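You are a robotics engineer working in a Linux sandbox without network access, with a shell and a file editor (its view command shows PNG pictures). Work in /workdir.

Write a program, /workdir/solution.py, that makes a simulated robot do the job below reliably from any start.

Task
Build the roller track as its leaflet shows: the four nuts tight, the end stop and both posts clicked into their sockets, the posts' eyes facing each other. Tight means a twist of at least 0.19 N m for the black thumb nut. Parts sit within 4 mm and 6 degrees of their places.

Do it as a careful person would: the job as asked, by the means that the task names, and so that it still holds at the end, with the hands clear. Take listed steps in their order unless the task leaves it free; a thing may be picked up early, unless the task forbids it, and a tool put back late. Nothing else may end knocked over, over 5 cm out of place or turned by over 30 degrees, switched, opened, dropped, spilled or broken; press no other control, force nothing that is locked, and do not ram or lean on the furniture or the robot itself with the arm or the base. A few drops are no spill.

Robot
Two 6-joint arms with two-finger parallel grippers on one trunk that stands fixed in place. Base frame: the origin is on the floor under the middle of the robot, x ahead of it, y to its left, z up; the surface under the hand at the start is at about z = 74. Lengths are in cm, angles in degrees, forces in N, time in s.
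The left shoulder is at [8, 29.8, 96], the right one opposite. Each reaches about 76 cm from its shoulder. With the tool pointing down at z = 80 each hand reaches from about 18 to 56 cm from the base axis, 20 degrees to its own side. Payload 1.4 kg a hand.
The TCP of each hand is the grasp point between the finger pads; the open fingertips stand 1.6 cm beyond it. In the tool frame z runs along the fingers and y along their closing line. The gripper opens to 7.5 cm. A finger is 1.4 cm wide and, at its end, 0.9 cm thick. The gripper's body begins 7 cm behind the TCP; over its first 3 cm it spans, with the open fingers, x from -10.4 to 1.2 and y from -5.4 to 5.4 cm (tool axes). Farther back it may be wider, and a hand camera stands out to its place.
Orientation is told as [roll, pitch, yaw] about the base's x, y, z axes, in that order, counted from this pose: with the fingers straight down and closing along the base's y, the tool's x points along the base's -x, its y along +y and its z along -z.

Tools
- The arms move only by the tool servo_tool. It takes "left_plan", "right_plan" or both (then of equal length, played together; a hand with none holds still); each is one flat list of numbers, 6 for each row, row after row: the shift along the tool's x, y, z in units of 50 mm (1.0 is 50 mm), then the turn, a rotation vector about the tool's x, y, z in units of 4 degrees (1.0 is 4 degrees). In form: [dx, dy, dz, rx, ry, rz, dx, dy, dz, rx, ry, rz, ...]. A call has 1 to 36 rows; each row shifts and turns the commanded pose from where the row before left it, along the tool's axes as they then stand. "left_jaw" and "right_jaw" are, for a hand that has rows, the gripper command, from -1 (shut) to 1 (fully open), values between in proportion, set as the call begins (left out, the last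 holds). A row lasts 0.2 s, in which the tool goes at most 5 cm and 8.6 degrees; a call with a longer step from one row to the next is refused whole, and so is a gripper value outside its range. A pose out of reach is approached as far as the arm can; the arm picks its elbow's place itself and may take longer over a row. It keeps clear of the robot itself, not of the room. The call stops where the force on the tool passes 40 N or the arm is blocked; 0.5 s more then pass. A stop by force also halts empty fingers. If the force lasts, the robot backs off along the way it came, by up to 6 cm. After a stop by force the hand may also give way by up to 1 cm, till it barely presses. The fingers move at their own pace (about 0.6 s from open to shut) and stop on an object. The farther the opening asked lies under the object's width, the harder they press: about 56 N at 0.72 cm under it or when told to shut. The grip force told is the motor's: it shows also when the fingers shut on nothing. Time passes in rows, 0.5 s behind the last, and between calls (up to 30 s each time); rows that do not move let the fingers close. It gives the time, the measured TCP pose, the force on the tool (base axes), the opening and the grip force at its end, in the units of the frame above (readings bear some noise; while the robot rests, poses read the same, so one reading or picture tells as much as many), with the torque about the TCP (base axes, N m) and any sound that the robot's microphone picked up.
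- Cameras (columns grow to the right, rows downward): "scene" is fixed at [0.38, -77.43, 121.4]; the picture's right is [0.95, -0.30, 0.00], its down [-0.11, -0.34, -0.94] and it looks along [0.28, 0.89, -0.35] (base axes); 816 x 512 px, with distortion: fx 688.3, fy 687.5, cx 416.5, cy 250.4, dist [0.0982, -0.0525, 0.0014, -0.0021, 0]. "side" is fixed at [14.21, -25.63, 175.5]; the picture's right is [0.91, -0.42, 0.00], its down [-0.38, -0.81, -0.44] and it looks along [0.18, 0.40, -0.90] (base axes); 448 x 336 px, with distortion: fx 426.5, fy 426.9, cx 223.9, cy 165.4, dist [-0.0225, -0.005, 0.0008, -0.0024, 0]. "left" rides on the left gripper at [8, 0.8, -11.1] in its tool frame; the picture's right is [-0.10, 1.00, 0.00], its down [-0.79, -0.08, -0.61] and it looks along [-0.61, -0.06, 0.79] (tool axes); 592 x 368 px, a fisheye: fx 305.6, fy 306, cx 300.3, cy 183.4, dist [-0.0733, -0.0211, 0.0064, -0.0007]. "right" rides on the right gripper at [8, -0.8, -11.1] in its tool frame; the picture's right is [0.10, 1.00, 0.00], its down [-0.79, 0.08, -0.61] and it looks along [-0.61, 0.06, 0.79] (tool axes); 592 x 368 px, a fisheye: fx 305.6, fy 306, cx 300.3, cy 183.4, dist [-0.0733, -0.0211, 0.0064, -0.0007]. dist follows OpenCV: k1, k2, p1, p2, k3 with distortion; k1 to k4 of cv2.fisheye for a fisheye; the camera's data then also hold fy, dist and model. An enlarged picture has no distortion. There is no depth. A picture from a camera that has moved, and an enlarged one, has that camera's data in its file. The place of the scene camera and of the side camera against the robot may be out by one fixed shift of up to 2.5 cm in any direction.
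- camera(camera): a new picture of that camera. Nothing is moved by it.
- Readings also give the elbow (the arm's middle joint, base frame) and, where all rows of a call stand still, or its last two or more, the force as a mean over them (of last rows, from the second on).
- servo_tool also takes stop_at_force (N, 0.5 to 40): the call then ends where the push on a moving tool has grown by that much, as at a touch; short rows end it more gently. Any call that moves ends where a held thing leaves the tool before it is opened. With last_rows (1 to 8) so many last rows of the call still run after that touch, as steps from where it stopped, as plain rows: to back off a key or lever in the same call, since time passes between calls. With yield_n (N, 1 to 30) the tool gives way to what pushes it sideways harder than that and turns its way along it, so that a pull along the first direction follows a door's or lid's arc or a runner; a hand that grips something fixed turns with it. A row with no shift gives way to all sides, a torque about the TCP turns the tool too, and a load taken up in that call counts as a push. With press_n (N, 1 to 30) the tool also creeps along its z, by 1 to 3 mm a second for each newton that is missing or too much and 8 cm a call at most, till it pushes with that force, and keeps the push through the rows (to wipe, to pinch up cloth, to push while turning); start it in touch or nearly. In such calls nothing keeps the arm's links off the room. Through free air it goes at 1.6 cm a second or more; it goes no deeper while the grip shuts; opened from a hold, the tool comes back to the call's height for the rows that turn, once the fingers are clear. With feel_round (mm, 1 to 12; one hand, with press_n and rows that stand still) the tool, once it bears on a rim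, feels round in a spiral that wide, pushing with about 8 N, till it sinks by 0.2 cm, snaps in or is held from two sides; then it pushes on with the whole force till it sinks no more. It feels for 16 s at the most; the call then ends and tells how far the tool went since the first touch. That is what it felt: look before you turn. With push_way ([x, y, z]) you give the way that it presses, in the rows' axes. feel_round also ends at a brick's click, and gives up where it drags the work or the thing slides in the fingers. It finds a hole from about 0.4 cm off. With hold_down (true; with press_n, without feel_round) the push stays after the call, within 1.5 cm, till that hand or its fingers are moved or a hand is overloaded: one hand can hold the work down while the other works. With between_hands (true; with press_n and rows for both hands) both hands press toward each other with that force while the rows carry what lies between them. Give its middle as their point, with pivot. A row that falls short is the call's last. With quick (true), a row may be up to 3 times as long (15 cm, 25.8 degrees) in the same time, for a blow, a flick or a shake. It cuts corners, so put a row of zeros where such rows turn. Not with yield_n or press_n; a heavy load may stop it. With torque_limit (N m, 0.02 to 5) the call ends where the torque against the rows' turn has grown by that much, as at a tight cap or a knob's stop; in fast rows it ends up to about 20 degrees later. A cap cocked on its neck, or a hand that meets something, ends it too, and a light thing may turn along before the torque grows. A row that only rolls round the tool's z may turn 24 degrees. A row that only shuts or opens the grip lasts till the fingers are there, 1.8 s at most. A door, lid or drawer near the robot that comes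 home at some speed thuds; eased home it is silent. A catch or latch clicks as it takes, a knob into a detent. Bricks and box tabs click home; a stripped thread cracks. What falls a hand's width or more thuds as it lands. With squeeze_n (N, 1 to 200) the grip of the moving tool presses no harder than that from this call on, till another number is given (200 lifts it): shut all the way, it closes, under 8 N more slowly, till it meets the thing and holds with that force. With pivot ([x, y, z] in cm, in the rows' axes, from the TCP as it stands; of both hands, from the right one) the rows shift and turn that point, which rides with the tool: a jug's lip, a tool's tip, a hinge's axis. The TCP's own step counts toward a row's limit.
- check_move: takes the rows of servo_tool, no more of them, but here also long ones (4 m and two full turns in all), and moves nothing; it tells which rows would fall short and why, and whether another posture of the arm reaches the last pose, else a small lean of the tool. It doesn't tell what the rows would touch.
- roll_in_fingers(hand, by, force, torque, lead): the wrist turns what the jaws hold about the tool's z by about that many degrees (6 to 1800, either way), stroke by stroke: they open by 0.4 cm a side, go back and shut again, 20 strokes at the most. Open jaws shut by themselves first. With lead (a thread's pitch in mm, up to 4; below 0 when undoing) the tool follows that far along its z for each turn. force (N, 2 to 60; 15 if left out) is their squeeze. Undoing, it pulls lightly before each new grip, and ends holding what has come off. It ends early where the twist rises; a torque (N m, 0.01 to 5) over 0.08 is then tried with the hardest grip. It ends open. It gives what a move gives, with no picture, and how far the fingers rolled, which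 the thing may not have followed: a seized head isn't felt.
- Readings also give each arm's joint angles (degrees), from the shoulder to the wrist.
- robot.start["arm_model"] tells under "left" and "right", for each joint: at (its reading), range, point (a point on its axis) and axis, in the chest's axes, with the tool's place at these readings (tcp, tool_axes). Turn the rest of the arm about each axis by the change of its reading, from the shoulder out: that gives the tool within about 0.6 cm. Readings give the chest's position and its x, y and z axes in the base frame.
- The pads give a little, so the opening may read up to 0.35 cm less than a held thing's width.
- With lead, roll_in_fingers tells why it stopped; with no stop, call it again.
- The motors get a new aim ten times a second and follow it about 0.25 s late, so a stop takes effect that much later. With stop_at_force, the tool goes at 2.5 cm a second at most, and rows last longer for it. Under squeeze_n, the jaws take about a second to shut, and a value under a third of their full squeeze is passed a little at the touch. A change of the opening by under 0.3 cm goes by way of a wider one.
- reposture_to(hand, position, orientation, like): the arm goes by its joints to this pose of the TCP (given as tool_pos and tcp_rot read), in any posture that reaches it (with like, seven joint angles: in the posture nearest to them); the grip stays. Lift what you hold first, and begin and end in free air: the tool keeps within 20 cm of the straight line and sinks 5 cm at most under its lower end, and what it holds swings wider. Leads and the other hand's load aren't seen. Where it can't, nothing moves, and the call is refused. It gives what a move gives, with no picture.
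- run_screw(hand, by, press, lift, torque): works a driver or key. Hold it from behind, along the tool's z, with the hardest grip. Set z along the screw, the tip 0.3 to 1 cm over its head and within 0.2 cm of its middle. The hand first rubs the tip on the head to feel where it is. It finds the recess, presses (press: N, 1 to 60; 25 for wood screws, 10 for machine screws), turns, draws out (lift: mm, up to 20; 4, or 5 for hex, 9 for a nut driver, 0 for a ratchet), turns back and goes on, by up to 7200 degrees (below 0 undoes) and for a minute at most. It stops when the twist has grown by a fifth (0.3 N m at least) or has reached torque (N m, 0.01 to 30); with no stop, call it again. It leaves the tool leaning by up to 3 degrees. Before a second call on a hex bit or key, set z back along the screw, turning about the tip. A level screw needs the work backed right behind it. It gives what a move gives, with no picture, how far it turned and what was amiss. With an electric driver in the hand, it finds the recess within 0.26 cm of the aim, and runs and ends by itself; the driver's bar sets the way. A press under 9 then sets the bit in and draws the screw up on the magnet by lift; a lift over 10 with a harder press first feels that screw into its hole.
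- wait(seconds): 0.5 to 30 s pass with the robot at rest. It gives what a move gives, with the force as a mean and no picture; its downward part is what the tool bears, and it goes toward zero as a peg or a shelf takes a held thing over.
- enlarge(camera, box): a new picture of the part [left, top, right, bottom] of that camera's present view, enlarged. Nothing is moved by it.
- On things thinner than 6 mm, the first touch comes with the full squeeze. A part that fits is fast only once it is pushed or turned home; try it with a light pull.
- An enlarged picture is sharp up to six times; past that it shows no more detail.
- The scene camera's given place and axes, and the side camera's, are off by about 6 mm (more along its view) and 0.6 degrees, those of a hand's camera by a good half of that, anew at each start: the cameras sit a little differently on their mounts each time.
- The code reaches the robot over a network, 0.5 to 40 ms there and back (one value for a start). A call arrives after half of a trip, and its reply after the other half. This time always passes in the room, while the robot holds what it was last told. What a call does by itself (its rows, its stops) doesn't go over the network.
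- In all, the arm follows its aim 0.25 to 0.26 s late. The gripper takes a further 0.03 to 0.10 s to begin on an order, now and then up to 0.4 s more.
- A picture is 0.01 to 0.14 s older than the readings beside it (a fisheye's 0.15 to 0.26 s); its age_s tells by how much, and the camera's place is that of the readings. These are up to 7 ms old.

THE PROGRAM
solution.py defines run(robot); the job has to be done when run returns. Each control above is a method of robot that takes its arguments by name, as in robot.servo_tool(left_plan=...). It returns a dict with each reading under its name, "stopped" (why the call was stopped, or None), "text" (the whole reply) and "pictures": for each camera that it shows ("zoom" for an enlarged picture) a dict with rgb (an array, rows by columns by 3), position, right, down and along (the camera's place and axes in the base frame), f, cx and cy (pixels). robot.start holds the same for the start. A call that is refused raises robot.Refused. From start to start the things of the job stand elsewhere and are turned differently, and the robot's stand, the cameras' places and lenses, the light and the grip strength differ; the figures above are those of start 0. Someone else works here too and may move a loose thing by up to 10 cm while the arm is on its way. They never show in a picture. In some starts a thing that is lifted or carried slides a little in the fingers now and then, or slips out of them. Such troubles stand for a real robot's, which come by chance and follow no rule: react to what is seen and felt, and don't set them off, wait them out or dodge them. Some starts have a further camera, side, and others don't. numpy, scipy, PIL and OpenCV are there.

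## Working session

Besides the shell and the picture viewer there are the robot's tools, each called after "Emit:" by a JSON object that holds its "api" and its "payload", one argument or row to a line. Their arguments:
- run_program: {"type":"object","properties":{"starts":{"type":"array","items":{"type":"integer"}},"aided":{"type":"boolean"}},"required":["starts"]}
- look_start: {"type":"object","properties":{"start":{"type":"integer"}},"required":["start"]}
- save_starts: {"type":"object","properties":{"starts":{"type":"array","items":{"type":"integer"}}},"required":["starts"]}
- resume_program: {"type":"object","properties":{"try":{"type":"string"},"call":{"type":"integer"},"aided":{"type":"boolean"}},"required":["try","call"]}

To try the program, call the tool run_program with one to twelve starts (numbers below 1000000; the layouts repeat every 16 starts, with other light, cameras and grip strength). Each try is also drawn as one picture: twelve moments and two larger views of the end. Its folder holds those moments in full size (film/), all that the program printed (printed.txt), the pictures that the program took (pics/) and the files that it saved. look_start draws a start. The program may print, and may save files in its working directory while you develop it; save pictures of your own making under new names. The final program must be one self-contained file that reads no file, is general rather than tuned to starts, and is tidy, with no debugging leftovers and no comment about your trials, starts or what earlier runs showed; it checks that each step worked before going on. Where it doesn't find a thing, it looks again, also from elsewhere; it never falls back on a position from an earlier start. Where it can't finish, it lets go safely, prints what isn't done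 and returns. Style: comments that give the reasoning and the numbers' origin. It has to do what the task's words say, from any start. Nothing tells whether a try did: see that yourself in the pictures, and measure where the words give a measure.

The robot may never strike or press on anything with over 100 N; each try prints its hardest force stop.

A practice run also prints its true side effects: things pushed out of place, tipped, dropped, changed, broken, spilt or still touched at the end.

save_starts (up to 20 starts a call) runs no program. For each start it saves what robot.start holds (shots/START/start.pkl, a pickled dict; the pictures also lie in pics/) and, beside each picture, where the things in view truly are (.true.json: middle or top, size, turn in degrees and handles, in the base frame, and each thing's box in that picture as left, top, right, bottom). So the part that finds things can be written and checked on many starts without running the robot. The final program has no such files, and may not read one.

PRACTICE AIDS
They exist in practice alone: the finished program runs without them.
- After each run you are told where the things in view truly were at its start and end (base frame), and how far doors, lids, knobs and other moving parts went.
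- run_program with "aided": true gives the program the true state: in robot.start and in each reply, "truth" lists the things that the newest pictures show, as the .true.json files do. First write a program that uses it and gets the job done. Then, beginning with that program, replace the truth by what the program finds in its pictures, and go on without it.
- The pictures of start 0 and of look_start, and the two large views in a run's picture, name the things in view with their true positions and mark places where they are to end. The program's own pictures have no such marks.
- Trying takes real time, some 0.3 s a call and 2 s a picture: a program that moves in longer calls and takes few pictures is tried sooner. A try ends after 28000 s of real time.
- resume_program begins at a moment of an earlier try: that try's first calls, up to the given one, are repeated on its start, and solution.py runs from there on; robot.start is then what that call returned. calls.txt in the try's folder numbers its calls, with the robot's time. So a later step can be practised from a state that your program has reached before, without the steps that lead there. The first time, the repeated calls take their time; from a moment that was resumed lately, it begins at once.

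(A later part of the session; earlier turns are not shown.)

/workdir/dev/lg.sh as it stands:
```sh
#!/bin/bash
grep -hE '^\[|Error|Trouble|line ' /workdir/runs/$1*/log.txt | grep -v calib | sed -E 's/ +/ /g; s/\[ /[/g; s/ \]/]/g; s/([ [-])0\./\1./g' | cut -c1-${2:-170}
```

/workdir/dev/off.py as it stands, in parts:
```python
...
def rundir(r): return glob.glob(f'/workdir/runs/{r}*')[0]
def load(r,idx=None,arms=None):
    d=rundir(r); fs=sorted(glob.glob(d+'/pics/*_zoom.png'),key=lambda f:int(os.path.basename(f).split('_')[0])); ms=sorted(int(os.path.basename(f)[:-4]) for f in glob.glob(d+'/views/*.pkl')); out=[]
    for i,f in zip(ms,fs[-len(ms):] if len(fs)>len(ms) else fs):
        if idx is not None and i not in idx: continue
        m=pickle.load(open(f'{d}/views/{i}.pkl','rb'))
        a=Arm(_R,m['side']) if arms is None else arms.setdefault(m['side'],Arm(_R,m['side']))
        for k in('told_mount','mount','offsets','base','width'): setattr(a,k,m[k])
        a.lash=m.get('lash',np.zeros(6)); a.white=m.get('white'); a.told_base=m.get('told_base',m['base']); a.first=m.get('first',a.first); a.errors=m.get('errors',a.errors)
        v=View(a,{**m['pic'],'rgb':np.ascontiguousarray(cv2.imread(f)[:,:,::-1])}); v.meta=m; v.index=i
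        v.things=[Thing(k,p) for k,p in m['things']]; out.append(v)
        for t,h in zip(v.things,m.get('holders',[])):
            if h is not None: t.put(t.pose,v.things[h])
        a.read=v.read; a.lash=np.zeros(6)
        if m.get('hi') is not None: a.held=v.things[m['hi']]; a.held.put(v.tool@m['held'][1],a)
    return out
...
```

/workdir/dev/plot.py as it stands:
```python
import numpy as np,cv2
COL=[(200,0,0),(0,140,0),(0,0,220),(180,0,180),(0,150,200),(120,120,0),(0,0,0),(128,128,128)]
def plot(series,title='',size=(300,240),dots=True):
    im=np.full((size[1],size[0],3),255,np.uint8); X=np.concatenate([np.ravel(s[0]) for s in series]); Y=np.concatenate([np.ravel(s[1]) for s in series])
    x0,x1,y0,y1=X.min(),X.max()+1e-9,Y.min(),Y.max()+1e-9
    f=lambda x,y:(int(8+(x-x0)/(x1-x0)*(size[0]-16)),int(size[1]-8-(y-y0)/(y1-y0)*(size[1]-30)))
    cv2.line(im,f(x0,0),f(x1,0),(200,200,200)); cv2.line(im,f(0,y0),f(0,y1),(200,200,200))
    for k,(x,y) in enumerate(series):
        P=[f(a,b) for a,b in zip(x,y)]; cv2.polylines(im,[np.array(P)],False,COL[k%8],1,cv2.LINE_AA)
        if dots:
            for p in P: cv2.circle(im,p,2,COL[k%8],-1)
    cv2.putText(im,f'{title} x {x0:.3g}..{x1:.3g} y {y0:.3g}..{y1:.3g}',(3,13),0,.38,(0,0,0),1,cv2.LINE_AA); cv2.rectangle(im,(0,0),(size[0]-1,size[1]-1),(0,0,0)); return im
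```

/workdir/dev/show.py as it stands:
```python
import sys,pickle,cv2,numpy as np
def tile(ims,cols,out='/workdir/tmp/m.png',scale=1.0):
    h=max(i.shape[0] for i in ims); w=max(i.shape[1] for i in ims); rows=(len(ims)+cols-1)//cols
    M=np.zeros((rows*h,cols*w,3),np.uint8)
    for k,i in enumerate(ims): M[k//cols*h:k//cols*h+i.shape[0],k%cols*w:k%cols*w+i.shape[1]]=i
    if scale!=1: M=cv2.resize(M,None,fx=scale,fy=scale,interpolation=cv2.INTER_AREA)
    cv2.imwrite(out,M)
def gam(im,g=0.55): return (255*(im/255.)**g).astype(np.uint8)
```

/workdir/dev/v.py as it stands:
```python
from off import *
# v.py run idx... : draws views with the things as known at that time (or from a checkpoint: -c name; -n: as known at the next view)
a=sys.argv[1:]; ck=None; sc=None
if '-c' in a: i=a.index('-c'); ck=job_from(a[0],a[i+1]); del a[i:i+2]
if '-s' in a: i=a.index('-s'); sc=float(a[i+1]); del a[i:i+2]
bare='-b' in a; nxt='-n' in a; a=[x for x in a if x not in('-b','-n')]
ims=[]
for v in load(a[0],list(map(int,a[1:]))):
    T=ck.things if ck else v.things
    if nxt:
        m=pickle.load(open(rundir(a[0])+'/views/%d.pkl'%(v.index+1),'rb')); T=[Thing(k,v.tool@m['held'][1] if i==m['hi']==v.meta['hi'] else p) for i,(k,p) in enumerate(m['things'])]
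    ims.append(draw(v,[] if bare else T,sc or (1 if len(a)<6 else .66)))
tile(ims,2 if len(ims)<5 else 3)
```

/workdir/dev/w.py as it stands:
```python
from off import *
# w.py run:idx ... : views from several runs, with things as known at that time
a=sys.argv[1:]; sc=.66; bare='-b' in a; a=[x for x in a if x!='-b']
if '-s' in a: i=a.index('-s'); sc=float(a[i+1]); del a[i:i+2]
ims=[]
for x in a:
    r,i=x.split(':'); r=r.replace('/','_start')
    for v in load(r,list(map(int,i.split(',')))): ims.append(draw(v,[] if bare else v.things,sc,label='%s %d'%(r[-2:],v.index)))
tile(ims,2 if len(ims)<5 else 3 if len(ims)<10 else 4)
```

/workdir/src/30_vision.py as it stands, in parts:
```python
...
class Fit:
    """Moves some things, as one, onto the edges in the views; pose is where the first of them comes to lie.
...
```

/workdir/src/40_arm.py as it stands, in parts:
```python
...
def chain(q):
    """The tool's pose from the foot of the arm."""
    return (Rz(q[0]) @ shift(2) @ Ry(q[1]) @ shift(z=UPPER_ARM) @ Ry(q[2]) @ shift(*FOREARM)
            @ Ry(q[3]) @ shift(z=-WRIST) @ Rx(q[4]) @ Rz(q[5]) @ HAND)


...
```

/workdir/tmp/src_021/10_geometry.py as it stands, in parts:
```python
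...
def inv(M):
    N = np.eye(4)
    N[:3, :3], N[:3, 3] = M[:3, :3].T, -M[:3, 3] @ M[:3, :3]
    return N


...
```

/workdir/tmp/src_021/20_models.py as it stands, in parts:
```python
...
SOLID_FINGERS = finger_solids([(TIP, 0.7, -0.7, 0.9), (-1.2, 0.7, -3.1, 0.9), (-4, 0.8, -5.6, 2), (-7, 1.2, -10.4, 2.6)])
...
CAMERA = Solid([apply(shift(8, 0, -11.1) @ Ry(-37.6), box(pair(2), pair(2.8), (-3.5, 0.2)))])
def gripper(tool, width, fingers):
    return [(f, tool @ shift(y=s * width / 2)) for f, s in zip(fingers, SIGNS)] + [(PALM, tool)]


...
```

Emit:
{"api": "run_program", "payload": {
  "starts": [32,33,35,36,37,39,42,43]
}}

```text
start 32: the program ran to its end; ended at 42 s after 27 calls; force stops 0; side effects: none; picture: runs/022_start32/film.png
truly, at the start (base frame, cm): track bed middle [31.3, 27.6, 77.9], turned -95.0 degrees; notched side plate middle [50.4, 30.7, 77.1], turned -111.0 degrees; guide rail middle [50.0, -5.5, 74.6], turned -90.0 degrees; notched side plate middle [55.3, 28.8, 77.1], turned -111.0 degrees; guide rail middle [57.3, 5.8, 74.6], turned -96.0 degrees; track roller middle [29.3, 6.5, 76.0], turned -90.0 degrees; track roller middle [29.3, 2.9, 76.0], turned -90.0 degrees; track roller middle [29.3, -0.7, 76.0], turned -90.0 degrees; track roller middle [29.3, -4.3, 76.0], turned -90.0 degrees; track roller middle [29.3, -7.9, 76.0], turned -90.0 degrees; black thumb nut middle [39.8, 8.9, 74.7], turned 82.0 degrees; black thumb nut middle [39.9, -10.7, 74.7], turned -100.0 degrees; black thumb nut middle [21.8, -5.5, 74.7], turned -131.0 degrees; black thumb nut middle [42.1, -16.2, 74.7], turned -91.0 degrees; light sender middle [45.4, 6.0, 78.2], turned 102.0 degrees; reflector post middle [43.0, -2.4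, 78.2], turned -102.0 degrees
truly, at the end (base frame, cm): track bed middle [31.3, 27.6, 77.9], turned -95.0 degrees; notched side plate middle [34.8, 27.2, 77.3], turned 85.0 degrees; guide rail middle [50.0, -5.5, 74.6], turned -90.0 degrees; notched side plate middle [55.3, 28.8, 77.1], turned -110.0 degrees; guide rail middle [57.3, 5.8, 74.6], turned -96.0 degrees; track roller middle [29.3, 6.5, 76.0], turned -90.0 degrees; track roller middle [29.3, 2.9, 76.0], turned -90.0 degrees; track roller middle [29.3, -0.7, 76.0], turned -90.0 degrees; track roller middle [29.3, -4.3, 76.0], turned -90.0 degrees; track roller middle [29.3, -7.9, 76.0], turned -90.0 degrees; black thumb nut middle [39.8, 8.9, 74.7], turned 82.0 degrees; black thumb nut middle [39.9, -10.7, 74.7], turned -100.0 degrees; black thumb nut middle [21.8, -5.5, 74.7], turned -131.0 degrees; black thumb nut middle [42.1, -16.2, 74.7], turned -91.0 degrees; light sender middle [45.4, 6.0, 78.2], turned 102.0 degrees; reflector post middle [43.0, -2.4, 78.2], turned -102.0 degrees

start 33: the program ran to its end; ended at 44 s after 27 calls; force stops 0; side effects: none; picture: runs/022_start33/film.png
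truly, at the start (base frame, cm): track bed middle [43.9, 29.2, 77.9], turned -93.0 degrees; notched side plate middle [57.0, 21.1, 77.1], turned -91.0 degrees; guide rail middle [61.7, -4.5, 74.6], turned -91.0 degrees; notched side plate middle [62.2, 21.0, 77.1], turned -91.0 degrees; guide rail middle [67.2, -9.8, 74.6], turned -94.0 degrees; track roller middle [38.8, 2.6, 76.0], turned -83.0 degrees; track roller middle [39.2, -1.0, 76.0], turned -83.0 degrees; track roller middle [39.7, -4.5, 76.0], turned -83.0 degrees; track roller middle [40.1, -8.1, 76.0], turned -83.0 degrees; track roller middle [40.5, -11.7, 76.0], turned -83.0 degrees; black thumb nut middle [41.1, 11.1, 74.7], turned -69.0 degrees; black thumb nut middle [48.2, -11.5, 74.7], turned 85.0 degrees; black thumb nut middle [55.5, -16.3, 74.7], turned 92.0 degrees; black thumb nut middle [57.5, 2.1, 74.7], turned -31.0 degrees; light sender middle [48.3, -4.7, 78.2], turned 26.0 degrees; reflector post middle [68.8, 32.7, 78.2], turned 125.0 degrees
truly, at the end (base frame, cm): track bed middle [43.9, 29.2, 77.9], turned -93.0 degrees; notched side plate middle [47.5, 29.0, 77.3], turned 87.0 degrees; guide rail middle [61.7, -4.5, 74.6], turned -91.0 degrees; notched side plate middle [62.5, 21.0, 77.1], turned -91.0 degrees; guide rail middle [67.2, -9.8, 74.6], turned -94.0 degrees; track roller middle [38.8, 2.6, 76.0], turned -83.0 degrees; track roller middle [39.2, -1.0, 76.0], turned -83.0 degrees; track roller middle [39.7, -4.5, 76.0], turned -83.0 degrees; track roller middle [40.1, -8.1, 76.0], turned -83.0 degrees; track roller middle [40.5, -11.7, 76.0], turned -83.0 degrees; black thumb nut middle [41.1, 11.1, 74.7], turned -69.0 degrees; black thumb nut middle [48.2,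 -11.5, 74.7], turned 85.0 degrees; black thumb nut middle [55.5, -16.3, 74.7], turned 92.0 degrees; black thumb nut middle [57.5, 2.1, 74.7], turned -31.0 degrees; light sender middle [48.3, -4.7, 78.2], turned 26.0 degrees; reflector post middle [68.8, 32.7, 78.2], turned 125.0 degrees

start 35: the program ran to its end; ended at 44 s after 30 calls; force stops 0; side effects: none; picture: runs/022_start35/film.png
truly, at the start (base frame, cm): track bed middle [34.3, 36.5, 77.9], turned 91.0 degrees; notched side plate middle [50.2, 37.5, 77.1], turned -108.0 degrees; guide rail middle [50.5, -10.6, 74.6], turned -2.0 degrees; notched side plate middle [55.1, 35.9, 77.1], turned -108.0 degrees; guide rail middle [54.7, 6.8, 74.6], turned 120.0 degrees; track roller middle [29.8, 12.2, 76.0], turned -93.0 degrees; track roller middle [29.7, 8.6, 76.0], turned -93.0 degrees; track roller middle [29.5, 5.0, 76.0], turned -93.0 degrees; track roller middle [29.3, 1.4, 76.0], turned -93.0 degrees; track roller middle [29.2, -2.2, 76.0], turned -93.0 degrees; black thumb nut middle [58.4, 21.6, 74.7], turned 124.0 degrees; black thumb nut middle [20.4, 5.2, 74.7], turned -171.0 degrees; black thumb nut middle [22.4, 22.5, 74.7], turned -41.0 degrees; black thumb nut middle [22.5, -11.8, 74.7], turned -129.0 degrees; light sender middle [32.5, 19.0, 78.2], turned -160.0 degrees; reflector post middle [44.0, 20.0, 78.2], turned -4.0 degrees
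truly, at the end (base frame, cm): track bed middle [34.3, 36.5, 77.9], turned 91.0 degrees; notched side plate middle [30.7, 36.3, 77.3], turned -89.0 degrees; guide rail middle [50.5, -10.6, 74.6], turned -2.0 degrees; notched side plate middle [55.2, 35.9, 77.1], turned -108.0 degrees; guide rail middle [54.7, 6.8, 74.6], turned 120.0 degrees; track roller middle [29.8, 12.2, 76.0], turned -93.0 degrees; track roller middle [29.7, 8.6, 76.0], turned -93.0 degrees; track roller middle [29.5, 5.0, 76.0], turned -93.0 degrees; track roller middle [29.3, 1.4, 76.0], turned -93.0 degrees; track roller middle [29.2, -2.2, 76.0], turned -93.0 degrees; black thumb nut middle [58.4, 21.6, 74.7], turned 124.0 degrees; black thumb nut middle [20.4, 5.2, 74.7], turned -171.0 degrees; black thumb nut middle [22.4, 22.5, 74.7], turned -41.0 degrees; black thumb nut middle [22.5, -11.8, 74.7], turned -129.0 degrees; light sender middle [32.5, 19.0, 78.2], turned -160.0 degrees; reflector post middle [44.0, 20.0, 78.2], turned -4.0 degrees

start 36: the program ran to its end; ended at 165 s after 135 calls; force stops 0; side effects: track side0 is still touched; picture: runs/022_start36/film.png
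truly, at the start (base frame, cm): track bed middle [44.6, 27.1, 77.9], turned -90.0 degrees; notched side plate middle [59.2, 30.0, 77.1], turned -92.0 degrees; guide rail middle [62.9, 1.6, 74.6], turned -85.0 degrees; notched side plate middle [64.4, 29.8, 77.1], turned -92.0 degrees; guide rail middle [67.2, 1.0, 74.6], turned -90.0 degrees; track roller middle [42.4, 5.8, 76.0], turned -96.0 degrees; track roller middle [42.1, 2.2, 76.0], turned -96.0 degrees; track roller middle [41.7, -1.3, 76.0], turned -96.0 degrees; track roller middle [41.4, -4.9, 76.0], turned -96.0 degrees; track roller middle [41.0, -8.5, 76.0], turned -96.0 degrees; black thumb nut middle [32.0, 19.3, 74.7], turned 167.0 degrees; black thumb nut middle [31.9, -9.8, 74.7], turned -114.0 degrees; black thumb nut middle [55.5, 8.7, 74.7], turned -49.0 degrees; black thumb nut middle [45.4, -14.8, 74.7], turned -33.0 degrees; light sender middle [53.6, -7.6, 78.2], turned -113.0 degrees; reflector post middle [35.8, -14.8, 78.2], turned 65.0 degrees
truly, at the end (base frame, cm): track bed middle [44.6, 27.1, 77.9], turned -90.0 degrees; notched side plate middle [48.0, 27.5, 82.9], turned 89.0 degrees; guide rail middle [62.9, 1.6, 74.6], turned -85.0 degrees; notched side plate middle [42.8, 27.1, 82.7], turned 89.0 degrees; guide rail middle [67.2, 1.0, 74.6], turned -90.0 degrees; track roller middle [42.4, 5.8, 76.0], turned -96.0 degrees; track roller middle [42.1, 2.2, 76.0], turned -96.0 degrees; track roller middle [41.7, -1.3, 76.0], turned -96.0 degrees; track roller middle [41.4, -4.9, 76.0], turned -96.0 degrees; track roller middle [41.0, -8.5, 76.0], turned -96.0 degrees; black thumb nut middle [32.0, 19.3, 74.7], turned 167.0 degrees; black thumb nut middle [31.9, -9.8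, 74.7], turned -114.0 degrees; black thumb nut middle [55.5, 8.7, 74.7], turned -49.0 degrees; black thumb nut middle [45.4, -14.8, 74.7], turned -33.0 degrees; light sender middle [53.6, -7.6, 78.2], turned -113.0 degrees; reflector post middle [35.8, -14.8, 78.2], turned 65.0 degrees
Trying again: the plate does not go in

start 37: the program ran to its end; ended at 44 s after 28 calls; force stops 0; side effects: none; picture: runs/022_start37/film.png
truly, at the start (base frame, cm): track bed middle [43.3, 34.0, 77.9], turned -81.0 degrees; notched side plate middle [56.8, 24.9, 77.1], turned -93.0 degrees; guide rail middle [59.7, 0.3, 74.6], turned -74.0 degrees; notched side plate middle [62.0, 24.6, 77.1], turned -93.0 degrees; guide rail middle [68.0, 13.3, 74.6], turned 97.0 degrees; track roller middle [39.3, 6.4, 76.0], turned -90.0 degrees; track roller middle [39.3, 2.8, 76.0], turned -90.0 degrees; track roller middle [39.3, -0.8, 76.0], turned -90.0 degrees; track roller middle [39.3, -4.4, 76.0], turned -90.0 degrees; track roller middle [39.3, -8.0, 76.0], turned -90.0 degrees; black thumb nut middle [34.1, 13.2, 74.7], turned 100.0 degrees; black thumb nut middle [50.5, -14.1, 74.7], turned -140.0 degrees; black thumb nut middle [40.3, 12.3, 74.7], turned 126.0 degrees; black thumb nut middle [31.7, 5.0, 74.7], turned 135.0 degrees; light sender middle [48.5, -8.9, 78.2], turned -15.0 degrees; reflector post middle [67.1, -7.9, 78.2], turned -155.0 degrees
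truly, at the end (base frame, cm): track bed middle [43.3, 34.0, 77.9], turned -81.0 degrees; notched side plate middle [46.9, 34.5, 77.3], turned 98.0 degrees; guide rail middle [59.7, 0.3, 74.6], turned -74.0 degrees; notched side plate middle [62.3, 24.7, 77.1], turned -92.0 degrees; guide rail middle [68.0, 13.3, 74.6], turned 97.0 degrees; track roller middle [39.3, 6.4, 76.0], turned -90.0 degrees; track roller middle [39.3, 2.8, 76.0], turned -90.0 degrees; track roller middle [39.3, -0.8, 76.0], turned -90.0 degrees; track roller middle [39.3, -4.4, 76.0], turned -90.0 degrees; track roller middle [39.3, -8.0, 76.0], turned -90.0 degrees; black thumb nut middle [34.1, 13.2, 74.7], turned 100.0 degrees; black thumb nut middle [50.5, -14.1, 74.7], turned -140.0 degrees; black thumb nut middle [40.3, 12.3, 74.7], turned 126.0 degrees; black thumb nut middle [31.7, 5.0, 74.7], turned 135.0 degrees; light sender middle [48.5, -8.9, 78.2], turned -15.0 degrees; reflector post middle [67.1, -7.9, 78.2], turned -155.0 degrees

start 39: the program ran to its end; ended at 40 s after 25 calls; force stops 0; side effects: none; picture: runs/022_start39/film.png
truly, at the start (base frame, cm): track bed middle [32.1, 19.2, 77.9], turned -85.0 degrees; notched side plate middle [45.1, 19.1, 77.1], turned -88.0 degrees; guide rail middle [52.2, -9.0, 74.6], turned -83.0 degrees; notched side plate middle [50.3, 19.2, 77.1], turned -88.0 degrees; guide rail middle [58.2, -6.1, 74.6], turned -84.0 degrees; track roller middle [26.8, -1.4, 76.0], turned -92.0 degrees; track roller middle [26.7, -5.0, 76.0], turned -92.0 degrees; track roller middle [26.6, -8.6, 76.0], turned -92.0 degrees; track roller middle [26.5, -12.2, 76.0], turned -92.0 degrees; track roller middle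 [26.4, -15.8, 76.0], turned -92.0 degrees; black thumb nut middle [55.9, 30.0, 74.7], turned -93.0 degrees; black thumb nut middle [38.1, 0.0, 74.7], turned -168.0 degrees; black thumb nut middle [34.6, -16.8, 74.7], turned 29.0 degrees; black thumb nut middle [45.3, -13.1, 74.7], turned 173.0 degrees; light sender middle [43.4, 2.1, 78.2], turned 156.0 degrees; reflector post middle [57.0, 11.5, 78.2], turned -95.0 degrees
truly, at the end (base frame, cm): track bed middle [32.1, 19.2, 77.9], turned -85.0 degrees; notched side plate middle [35.6, 19.6, 77.3], turned 95.0 degrees; guide rail middle [52.2, -9.0, 74.6], turned -83.0 degrees; notched side plate middle [50.3, 19.2, 77.1], turned -88.0 degrees; guide rail middle [58.2, -6.1, 74.6], turned -84.0 degrees; track roller middle [26.8, -1.4, 76.0], turned -92.0 degrees; track roller middle [26.7, -5.0, 76.0], turned -92.0 degrees; track roller middle [26.6, -8.6, 76.0], turned -92.0 degrees; track roller middle [26.5, -12.2, 76.0], turned -92.0 degrees; track roller middle [26.4, -15.8, 76.0], turned -92.0 degrees; black thumb nut middle [55.9, 30.0, 74.7], turned -93.0 degrees; black thumb nut middle [38.1, 0.0, 74.7], turned -168.0 degrees; black thumb nut middle [34.6, -16.8, 74.7], turned 29.0 degrees; black thumb nut middle [45.3, -13.1, 74.7], turned 173.0 degrees; light sender middle [43.4, 2.1, 78.2], turned 156.0 degrees; reflector post middle [57.0, 11.5, 78.2], turned -95.0 degrees

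start 42: the program ran to its end; ended at 42 s after 26 calls; force stops 0; side effects: none; picture: runs/022_start42/film.png
truly, at the start (base frame, cm): track bed middle [35.5, 19.5, 77.9], turned -89.0 degrees; notched side plate middle [53.3, 30.4, 77.1], turned -107.0 degrees; guide rail middle [57.4, -4.0, 74.6], turned -90.0 degrees; notched side plate middle [58.2, 28.9, 77.1], turned -107.0 degrees; guide rail middle [61.9, 0.1, 74.6], turned -91.0 degrees; track roller middle [35.7, 0.5, 76.0], turned -98.0 degrees; track roller middle [35.2, -3.0, 76.0], turned -98.0 degrees; track roller middle [34.7, -6.6, 76.0], turned -98.0 degrees; track roller middle [34.1, -10.2, 76.0], turned -98.0 degrees; track roller middle [33.6, -13.7, 76.0], turned -98.0 degrees; black thumb nut middle [44.8, 0.9, 74.7], turned -87.0 degrees; black thumb nut middle [46.7, -9.8, 74.7], turned -63.0 degrees; black thumb nut middle [53.4, 15.5, 74.7], turned -101.0 degrees; black thumb nut middle [52.1, -3.9, 74.7], turned 174.0 degrees; light sender middle [53.0, -9.9, 78.2], turned 68.0 degrees; reflector post middle [49.7, 0.8, 78.2], turned -98.0 degrees
truly, at the end (base frame, cm): track bed middle [35.5, 19.5, 77.9], turned -89.0 degrees; notched side plate middle [39.0, 19.7, 77.3], turned 91.0 degrees; guide rail middle [57.4, -4.0, 74.6], turned -90.0 degrees; notched side plate middle [58.2, 28.9, 77.1], turned -107.0 degrees; guide rail middle [61.9, 0.1, 74.6], turned -91.0 degrees; track roller middle [35.7, 0.5, 76.0], turned -98.0 degrees; track roller middle [35.2, -3.0, 76.0], turned -98.0 degrees; track roller middle [34.7, -6.6, 76.0], turned -98.0 degrees; track roller middle [34.1, -10.2, 76.0], turned -98.0 degrees; track roller middle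 [33.6, -13.7, 76.0], turned -98.0 degrees; black thumb nut middle [44.8, 0.9, 74.7], turned -87.0 degrees; black thumb nut middle [46.7, -9.8, 74.7], turned -63.0 degrees; black thumb nut middle [53.4, 15.5, 74.7], turned -101.0 degrees; black thumb nut middle [52.1, -3.9, 74.7], turned 174.0 degrees; light sender middle [53.0, -9.9, 78.2], turned 68.0 degrees; reflector post middle [49.7, 0.8, 78.2], turned -98.0 degrees

start 43: the program ran to its end; ended at 73 s after 55 calls; force stops 0; side effects: none; picture: runs/022_start43/film.png
truly, at the start (base frame, cm): track bed middle [37.7, 10.5, 77.9], turned -97.0 degrees; notched side plate middle [52.9, 11.8, 77.1], turned -89.0 degrees; guide rail middle [57.8, -12.6, 74.6], turned -84.0 degrees; notched side plate middle [58.1, 11.9, 77.1], turned -89.0 degrees; guide rail middle [63.7, -16.7, 74.6], turned -88.0 degrees; track roller middle [34.0, -9.2, 76.0], turned -94.0 degrees; track roller middle [33.7, -12.8, 76.0], turned -94.0 degrees; track roller middle [33.5, -16.4, 76.0], turned -94.0 degrees; track roller middle [33.2, -20.0, 76.0], turned -94.0 degrees; track roller middle [33.0, -23.6, 76.0], turned -94.0 degrees; black thumb nut middle [42.9, -8.0, 74.7], turned 29.0 degrees; black thumb nut middle [30.2, -29.2, 74.7], turned 10.0 degrees; black thumb nut middle [43.1, -24.3, 74.7], turned -7.0 degrees; black thumb nut middle [49.7, -8.3, 74.7], turned -119.0 degrees; light sender middle [39.3, -30.2, 78.2], turned -88.0 degrees; reflector post middle [63.3, 15.0, 78.2], turned -144.0 degrees
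truly, at the end (base frame, cm): track bed middle [37.7, 10.5, 77.9], turned -97.0 degrees; notched side plate middle [41.3, 10.2, 77.3], turned 83.0 degrees; guide rail middle [57.8, -12.6, 74.6], turned -84.0 degrees; notched side plate middle [58.1, 11.9, 77.1], turned -89.0 degrees; guide rail middle [63.7, -16.7, 74.6], turned -88.0 degrees; track roller middle [34.0, -9.2, 76.0], turned -94.0 degrees; track roller middle [33.7, -12.8, 76.0], turned -94.0 degrees; track roller middle [33.5, -16.4, 76.0], turned -94.0 degrees; track roller middle [33.2, -20.0, 76.0], turned -94.0 degrees; track roller middle [33.0, -23.6, 76.0], turned -94.0 degrees; black thumb nut middle [42.9, -8.0, 74.7], turned 29.0 degrees; black thumb nut middle [30.2, -29.2, 74.7], turned 10.0 degrees; black thumb nut middle [43.1, -24.3, 74.7], turned -7.0 degrees; black thumb nut middle [49.7, -8.3, 74.7], turned -119.0 degrees; light sender middle [39.3, -30.2, 78.2], turned -88.0 degrees; reflector post middle [63.3, 15.0, 78.2], turned -144.0 degrees
```

```bash
cd /workdir; dev/lg.sh 022_start32 170 | grep -v miss | tail -28; tail -5 runs/022_start32/log.txt
```

```text
[11.4 v1] locate rack [.06 -.09 -.05 .01 -.06 -.] .78 747
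[11.4 v1] locate plate [. . -. -. -. .01] .73 286
[17.1 v1] down [.06 .08 -.03 -.33 -.11 -.38] [-2.1 -.1 .7]
[19.0 v1] shut .54 56.60 [.02 .01 -.04 -.22 -.13 -.4]
[20.5 v2] grip [-.04 -.02 . .01 -.04 .16] [.75 293.] or [-.07 -.02 .02 -.05 -.68 .15] [.77 287.]
[28.1 v3] locate bed [.15 .04 -.12 -.27 -.12 -.05] .80 803
[28.1 v4] watch [.48 -.04 .51 .06 .3 .39] .69 1024
[28.1 v4] grip [.08 -.1 -.01 .02 -.3 .07] [.77 274. .57 157.] or [.08 -.1 -.01 .02 -.31 .07] [.77 275. .58 158.]
[31.4 v4] off [-.02 .02 .13 -.02 -.02 .21] [.7 -.3 -1.4]
[31.4 v5] locate bed [.03 .13 .02 .13 -. -.01] .77 843
[31.4 v6] watch [.15 -.01 .12 .03 .03 .13] .69 1010
[31.4 v6] grip [-.03 -.07 .03 -.06 -.07 -.1] [.77 268. .63 144.] or [-.03 -.07 .04 -.06 -.08 -.1] [.77 269. .62 139.]
[31.4 v6] off [-.01 -.09 .05 -.01 -.07 .16] [.7 -.3 -1.4]
[33.9 v6] landed [-.02 -.08 4.01 -.02 -.06 4.] [-1.3 .7 -1.2]
[33.9 v7] locate bed [-.05 -.09 -.05 -.17 -. -.05] .76 811
[33.9 v8] watch [-.08 .03 -.05 -.08 -. -.18] .69 978
[33.9 v8] grip [.04 -.1 .01 -.01 .09 -.04] [.77 269. .61 139.] or [.04 -.1 .01 -.01 .15 -.04] [.77 269. .61 139.]
[33.9 v8] peck 0 0 [-.02 -.03 4.08 -.02 -.01 4.04] [-1.3 .7 -1.2] 
[37.9 v9] locate bed [-.03 .14 -.07 .07 -.05 .17] .68 656
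[37.9 v10] watch [.11 .08 -.04 .03 -.15 .08] .69 914
[37.9 v10] grip [-.02 -.1 -.01 .03 -.19 -.09] [.78 261. .5 63.] or [-.02 -.1 -.01 .03 -.22 -.1] [.78 260. .49 61.]
[37.9 v10] lowered [.1 -.01 .14 .1 . .1] [.1 .2 -.8] None
[42.5 v11] locate bed [-.02 -.08 .13 .14 -.06 .09] .72 1107
[42.5 v11] placed plate [.09 .01 -.03 .28 -.22 .15] .78 241 .12
[42.5 v11] Traceback (most recent call last):
 File "solution.py", line 1847, in run
 File "solution.py", line 1821, in CHECK
AttributeError: Can't get local object 'run.<locals>.<lambda>'
  File "solution.py", line 1821, in CHECK
    with open('ck_%.2f_%s.pkl'%(_clock(),name.replace(' ','-')),'wb') as f: P(f).dump(job)
                                                                            ~~~~~~~~~^^^^^
AttributeError: Can't get local object 'run.<locals>.<lambda>'
```

```bash
cd /workdir; python3 - <<'E'
s=open('dev/off.py').read()
s=s.replace("        a.read=v.read; a.lash=np.zeros(6)\n","""        a.read=v.read; a.lash=np.zeros(6); a.fix=m.get('fix',np.eye(4))
        for M,w,h in m.get('other',[]):
            if h is not None:
                v.fix=a.fix; v.beside=gripper(M,w,SOLID_FINGERS)+[(CAMERA,M)]
                f=Fit([v.things[0]]+[t for t in v.things if t.holder is v.things[0]],[v],(1.5,1.5,1.5,.8,.8,.8),(1,.5,.2,.08),v.things); v.fix=inv(f.move)@v.fix
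""")
open('dev/off.py','w').write(s)
E
dev/lg.sh 022_start36 170 | grep -v -E 'miss| off |watch|locate' | head -36; cd dev; python3 w.py 022/32:4,8 022/36:3,4,7,8 022/43:3,4,8
```

```text
[.0 v-1] PLAN plate left 1.00 [59.29 29.6 77.1] [. . 3.9] tilt 0 -10 0 
[15.9 v1] down [. .03 .03 -.01 -.07 -.09] [2.6 .4 -.8]
[17.8 v1] shut .56 55.00 [.04 .24 -. -.37 -.02 -.1]
[19.4 v2] grip [.01 -.06 -.01 -.03 -.01 .03] [.72 291.] or [-.18 -.07 .12 -.16 -2.6 -.17] [.81 268.]
[27.1 v4] grip [.15 -. -.2 .13 -.73 -.25] [.77 283. .52 193.] or [.15 -. -.2 .11 -.74 -.24] [.77 284. .52 191.]
[31.8 v6] grip [.03 -.06 .05 .13 -. .01] [.79 286. .64 186.] or [.03 -.05 .06 .13 .08 .01] [.79 285. .64 184.]
[35.7 v6] landed [-.23 -.24 5.06 -.23 -.26 4.79] [-.7 -1.2 26.9]
[35.7 v8] grip [-.03 .06 -.05 .07 -1.79 -.69] [.63 291. .3 181.] or [-.03 .05 -.12 -. -2.44 -.63] [.66 292. .32 179.]
[35.7 v8] peck 0 0 [.1 -.03 5.13 .09 -. 5.55] [-.7 -1.2 26.9] 
[44.8 v10] grip [.02 .03 .07 .2 -.34 -.32] [.74 286. .59 186.] or [-. .03 .09 .09 -.82 -.32] [.75 284. .56 186.]
[52.5 v10] landed [-.55 -.07 5.32 -.57 -.18 4.37] [-3. -2.2 33.3]
[52.5 v12] grip [-.01 -. -.01 .2 -2.68 -.29] [.77 278. .69 177.] or [-.01 -. -.01 .2 -2.87 -.28] [.77 277. .69 179.]
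[52.5 v12] peck 0 0 [-.37 .13 5.35 -.36 .04 5.35] [-3. -2.2 33.3] 
[61.3 v14] grip [.01 -.04 .03 .1 -1.51 -.1] [.75 271. .7 174.] or [.01 -.04 .03 .08 -1.6 -.09] [.75 269. .69 175.]
[69.2 v14] landed [-1.05 .21 6.15 -1.13 -.02 4.22] [-2.8 -6.9 34.8]
[69.2 v16] grip [-.01 -.03 .14 .07 -2.95 -.4] [.72 269. .43 158.] or [.01 -.04 -.06 .08 -5.69 -.36] [.75 261. .71 148.]
[69.2 v16] peck 0 0 [-.61 .19 5.32 -.61 .02 5.36] [-2.8 -6.9 34.8] 
[77.2 v18] grip [-.02 -.03 -.03 .18 -1.89 -.03] [.75 258. .72 143.] or [-.02 -.03 -.03 .17 -1.92 -.04] [.76 257. .72 141.]
[85.0 v18] landed [-.92 .16 5.97 -.98 .02 4.34] [-1.6 -10.9 32.9]
[85.0 v20] grip [-.03 -.03 .07 .09 -2.34 -.15] [.69 258. .45 138.] or [.02 -.03 -.08 .13 -4.71 -.12] [.74 253. .68 131.]
[85.0 v20] peck 1 0 [-.62 .18 5.36 -.62 .02 5.35] [-1.6 -10.9 32.9] 
[93.0 v22] grip [-.03 -.01 -. .2 -2.81 -.12] [.74 256. .65 105.] or [-.03 -.01 -.01 .23 -3.01 -.1] [.75 258. .66 101.]
[100.8 v22] landed [-1.02 .31 6.77 -1.18 -.04 4.18] [-.7 -8.3 26.4]
[100.8 v24] grip [-.09 . .22 .53 -1.49 -.46] [.64 268. .22 63.] or [-.06 .01 .04 .36 -6.69 -.64] [.75 259. .46 56.]
[100.8 v24] peck 1 180 [-.71 .14 5.41 -.71 -.02 5.13] [-.7 -8.3 26.4] 
[108.8 v26] grip [.12 -.04 -.15 .37 -2.27 -.47] [.77 275. .66 46.] or [.12 -.04 -.16 .37 -2.43 -.46] [.77 279. .69 44.]
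[116.6 v26] landed [-.65 .07 5.69 -.69 -.35 4.4] [-.1 -.3 27.]
[116.6 v28] grip [-.14 -.09 .3 .37 -1.43 -.29] [.78 262. .52 36.] or [-.14 -.09 .3 .37 -1.5 -.29] [.78 263. .52 36.]
[116.6 v28] peck 1 60 [-.44 .23 5.41 -.45 -.11 4.65] [-.1 -.3 27.] 
[124.5 v30] grip [. -.04 -.06 .31 -.39 -.22] [.78 272. .5 39.] or [.1 -.03 -.3 .36 -1.76 -.16] [.8 271. .61 32.]
[132.1 v30] landed [-.21 .06 5.58 -.22 -.15 4.78] [-.3 1.3 24.6]
[132.1 v32] grip [.03 -.05 -.04 .39 -.21 -.14] [.79 274. .51 34.] or [.11 -.05 -.24 .41 -1.36 -.09] [.81 273. .63 29.]
[132.1 v32] peck 1 240 [-.38 -.03 5.74 -.39 -.16 4.98] [-.3 1.3 24.6] 
[139.8 v34] grip [. -.04 -.02 .34 -.03 -.2] [.79 272. .51 36.] or [.12 -.04 -.29 .4 -1.9 -.11] [.78 273. .68 32.]
[147.5 v34] landed [-.29 -.2 5.83 -.31 -.37 4.83] [-.7 .9 23.9]
[147.5 v36] grip [.04 -.06 -.13 .32 -.86 .02] [.8 273. .52 33.] or [.06 -.06 -.16 .34 -1.21 .05] [.8 274. .57 33.]
```

View /workdir/tmp/m.png

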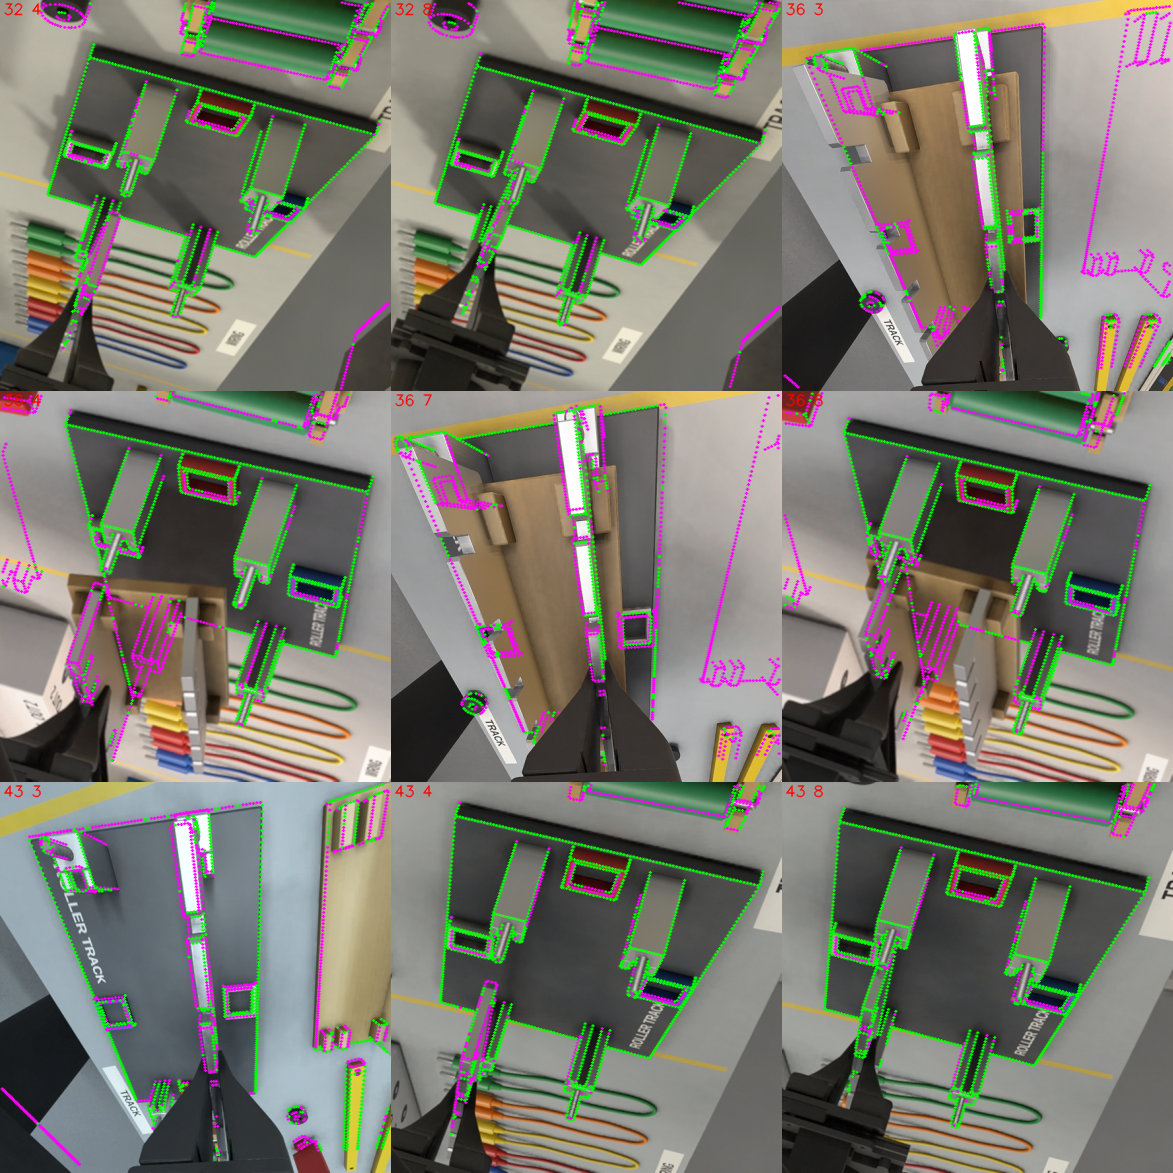

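```bash
cd /workdir; dev/lg.sh 022_start43 170 | grep -v -E 'miss|watch' | head -60 | cut -c1-150; cd dev;  python3 v.py 022_start43 4 8 -s 1.0
```

```text
[.0 v-1] PLAN plate left .37 [53.17 11.51 77.1] [. . 3.9] tilt 0 0 0 
[8.9 v0] locate rack [-.11 -.1 .17 .04 -.11 -.12] .82 777
[8.9 v0] locate plate [. -. -. -. -. .01] .79 281
[11.8 v1] locate rack [-.06 -.04 -.09 -.02 -.07 -.02] .80 741
[11.8 v1] locate plate [. . -. -. -. .03] .76 283
[18.9 v1] down [-.01 .11 .19 -.16 -.04 .18] [3.2 -.8 -1.]
[20.8 v1] shut .56 55.90 [.03 .01 .03 -.09 -.01 .18]
[22.4 v2] grip [.03 -.11 -. .03 -.07 -.11] [.71 296.] or [.04 -.1 -.17 .1 -.65 -.14] [.78 294.]
[30.5 v3] locate bed [.16 .02 .11 -.22 -.48 -.04] .79 732
[30.5 v4] grip [.17 -.03 -.17 .12 -.22 -.06] [.78 277. .65 166.] or [.17 -.03 -.17 .11 -.23 -.06] [.78 280. .65 167.]
[33.8 v4] off [.07 .05 .29 .07 .03 .32] [-1. .7 -1.2]
[35.1 v4] off [-.03 -.08 .08 -.03 -.08 .04] [-.5 -.2 -.9]
[35.1 v5] locate bed [.05 .04 .07 .01 -.13 -.01] .77 786
[35.1 v6] grip [.03 -.02 . .07 -.13 -.08] [.77 275. .75 159.] or [.03 -.02 . .07 -.13 -.08] [.77 275. .75 160.]
[35.1 v6] off [-.09 -.1 .01 -.09 -.09 -.03] [-.5 -.2 -.9]
[37.5 v6] off [.1 .23 -.1 .1 .23 -.11] [-1.8 1.6 -2.]
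[38.9 v6] off [-.14 -.21 -.1 -.14 -.2 -.2] [2.9 -1.8 -2.1]
[40.2 v6] off [.08 .1 .08 .08 .1 .09] [3. -1.7 -1.9]
[42.9 v6] landed [-.01 -.03 4.49 -.01 -.03 4.34] [-1.5 1. -1.3]
[42.9 v7] locate bed [.05 . -.02 -.01 .02 .01] .77 811
[42.9 v8] grip [-.03 .02 .01 -.07 .04 -.15] [.76 277. .74 146.] or [-.03 .02 .01 -.07 .02 -.15] [.76 274. .75 145.]
[42.9 v8] peck 0 0 [-.03 -. 4.51 -.04 .02 4.35] [-1.5 1. -1.3] 
[45.7 v8] off [-.02 .01 .27 -.02 .03 .24] [.5 .4 -2.9]
[45.7 v9] locate bed [. -.01 .05 .03 .01 -.06] .77 797
[45.7 v10] grip [.01 -.01 -.01 -.05 .04 -.12] [.76 274. .76 158.] or [.01 -.01 -.01 -.05 .03 -.12] [.75 276. .76 157.]
[45.7 v10] off [-.04 -.01 .24 -.04 .01 .2] [.5 .4 -2.9]
[48.2 v10] landed [.03 .1 4.5 .03 .12 4.3] [-2.2 .8 -2.]
[48.2 v11] locate bed [-.04 .03 -.05 .04 .03 .01] .78 817
[48.2 v12] grip [.01 -. .01 -.05 .01 -.05] [.77 273. .71 145.] or [.01 -. .01 -.05 -. -.05] [.76 273. .71 146.]
[48.2 v12] peck 0 0 [.06 .1 4.53 .06 .1 4.34] [-2.2 .8 -2.] 
[51.2 v12] off [. .01 .18 . .02 .22] [1.2 -1.8 -2.5]
[51.2 v13] locate bed [.05 . .05 .03 -.09 .04] .77 800
[51.2 v14] grip [-.03 -.01 -.02 -.04 .01 -.13] [.76 275. .72 162.] or [-.03 -.01 -.02 -.03 -.01 -.13] [.76 274. .73 160.]
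[51.2 v14] off [-.01 -. .17 -.01 .01 .18] [1.2 -1.8 -2.5]
[53.9 v14] landed [-.01 -. 4.37 -.02 .02 4.21] [-.2 1. -1.4]
[53.9 v15] locate bed [-.02 -. -.05 -.02 .04 -.04] .77 804
[53.9 v16] grip [.01 -.03 .05 -.09 -.11 -.05] [.76 271. .71 149.] or [. -.03 .05 -.1 -.1 -.05] [.76 273. .72 150.]
[53.9 v16] peck 0 0 [-. -.01 4.36 -. -.01 4.24] [-.2 1. -1.4] 
[56.5 v16] off [.23 .03 .22 .23 .03 .23] [1.6 -1.1 -1.4]
[57.9 v16] off [-.05 -.16 .07 -.05 -.08 .01] [.1 .3 -.7]
[59.2 v16] off [-.03 -.13 .08 -.03 -.05 .04] [-1.4 1.5 -1.1]
[60.5 v16] off [.05 .03 .08 .05 .11 .07] [-1.1 1.3 -1.1]
[60.5 v17] locate bed [-.06 -.04 .03 -.09 .06 .11] .77 796
[60.5 v18] grip [.01 -.01 -.06 -.02 .05 -.14] [.77 275. .72 152.] or [.01 -.01 -.06 -.03 .06 -.14] [.77 276. .72 151.]
[60.5 v18] off [.1 .07 .11 .1 .15 .1] [-1.1 1.3 -1.1]
[63.1 v18] off [-.03 -.11 -.03 -.04 -.02 -.12] [-1.7 .5 -1.3]
[64.4 v18] landed [-.16 .02 4.29 -.17 .12 4.05] [-1.7 1.5 -.4]
[64.4 v19] locate bed [-.01 .06 -.02 .05 .06 .02] .77 813
[64.4 v20] grip [-.03 -.02 . .07 .03 -.08] [.78 272. .72 138.] or [-.03 -.02 .01 .07 -. -.08] [.78 269. .72 139.]
[64.4 v20] peck 1 0 [-.13 -.03 4.31 -.13 .04 4.07] [-1.7 1.5 -.4] 
[68.4 v21] locate bed [.1 .07 -.01 .03 -.15 -.04] .70 657
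[68.4 v22] grip [.01 -. .02 -.07 . .01] [.85 222. .67 61.] or [.01 -. .01 -.08 -.01 .01] [.85 220. .66 62.]
[68.4 v22] lowered [-.07 .04 . -.07 .06 .01] [-.3 -.1 -.7] None
[72.7 v23] locate bed [-.04 -.1 .02 -.09 -.04 .07] .75 1100
[72.7 v23] placed plate [-.04 .01 -.01 .17 -.11 .02] .81 243 .06
[72.7 v23] Traceback (most recent call last):
 File "solution.py", line 1847, in run
 File "solution.py", line 1821, in CHECK
AttributeError: Can't get local object 'run.<locals>.<lambda>'
```

View /workdir/tmp/m.png

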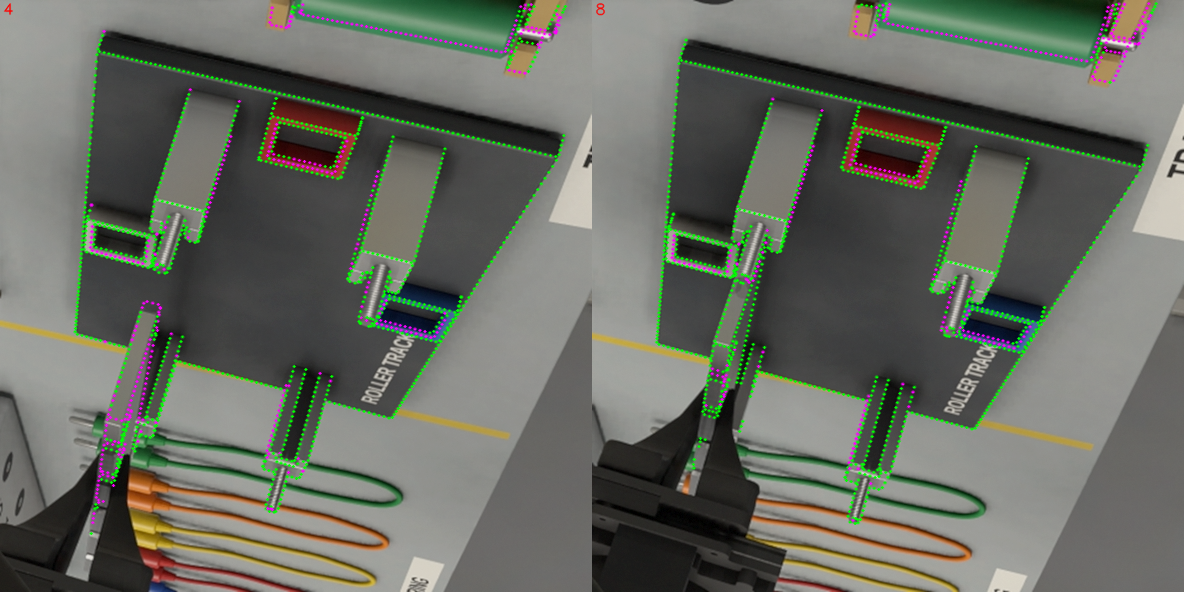

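```bash
cd /workdir/dev; cat > k1.py <<'E'
from off import *
def jac(q):
    M=chain(q); out=[]
    for e in np.eye(6):
        D=chain(q+.01*e); out.append(np.r_[(D[:3,3]-M[:3,3])/100/np.radians(.01),Rotation.from_matrix(D[:3,:3]@M[:3,:3].T).as_rotvec()/np.radians(.01)])
    return np.array(out)
from plot import plot
for r in sys.argv[1:]:
    A=np.loadtxt(rundir(r)+'/arm.txt'); A=A[(A[:,1]==1)&(A[:,2]==0)]
    d=A[:,3:9]-A[:,9:15]; tau=np.array([-jac(a[9:15])@a[15:21] for a in A])
    dd,dt=np.diff(d,axis=0),np.diff(tau,axis=0); near=abs(np.diff(A[:,9:15],axis=0)).max(1)<5
    print(r,len(A),'K Nm/rad',[round(float(np.sum(dd[near,j]*dt[near,j])/np.sum(dd[near,j]**2)*57.3),1) for j in range(6)],'resid deg',[round(float(np.std(dd[near,j]-np.polyval(np.polyfit(dt[near,j],dd[near,j],1),dt[near,j]))),3) for j in range(6)],'tau range',np.percentile(abs(tau),80,axis=0))
ims=[plot([(dd[near,j][np.argsort(dd[near,j])],dt[near,j][np.argsort(dd[near,j])])],'j%d'%j) for j in range(6)]
tile(ims,3)
E
python3 k1.py 022_start32 022_start33 022_start35 022_start43 022_start36
```

```text
022_start32 15 K Nm/rad [2.6, 23.9, -12.2, 31.6, 12.2, 2.5] resid deg [0.091, 0.302, 0.296, 0.366, 0.213, 0.349] tau range [0.14 0.5  0.73 0.57 0.08 0.08]
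022_start33 15 K Nm/rad [26.1, 361.4, -112.1, -52.8, 23.5, 10.0] resid deg [0.067, 0.148, 0.19, 0.168, 0.179, 0.229] tau range [0.34 0.91 1.02 0.56 0.13 0.11]
022_start35 18 K Nm/rad [-75.3, 47.7, 124.9, -62.5, 4.6, -2.5] resid deg [0.074, 0.218, 0.162, 0.196, 0.227, 0.177] tau range [0.25 0.68 1.05 0.44 0.12 0.08]
022_start43 31 K Nm/rad [35.5, 7.2, -16.9, 37.4, 14.4, -0.7] resid deg [0.072, 0.467, 0.51, 0.334, 0.169, 0.211] tau range [0.28 0.73 0.82 0.52 0.15 0.1 ]
022_start36 94 K Nm/rad [220.2, 222.4, 37.6, 13.4, 8.2, 7.8] resid deg [0.123, 0.253, 0.356, 0.716, 0.594, 0.398] tau range [ 3.07 11.2   6.35  0.5   1.01  0.15]
```

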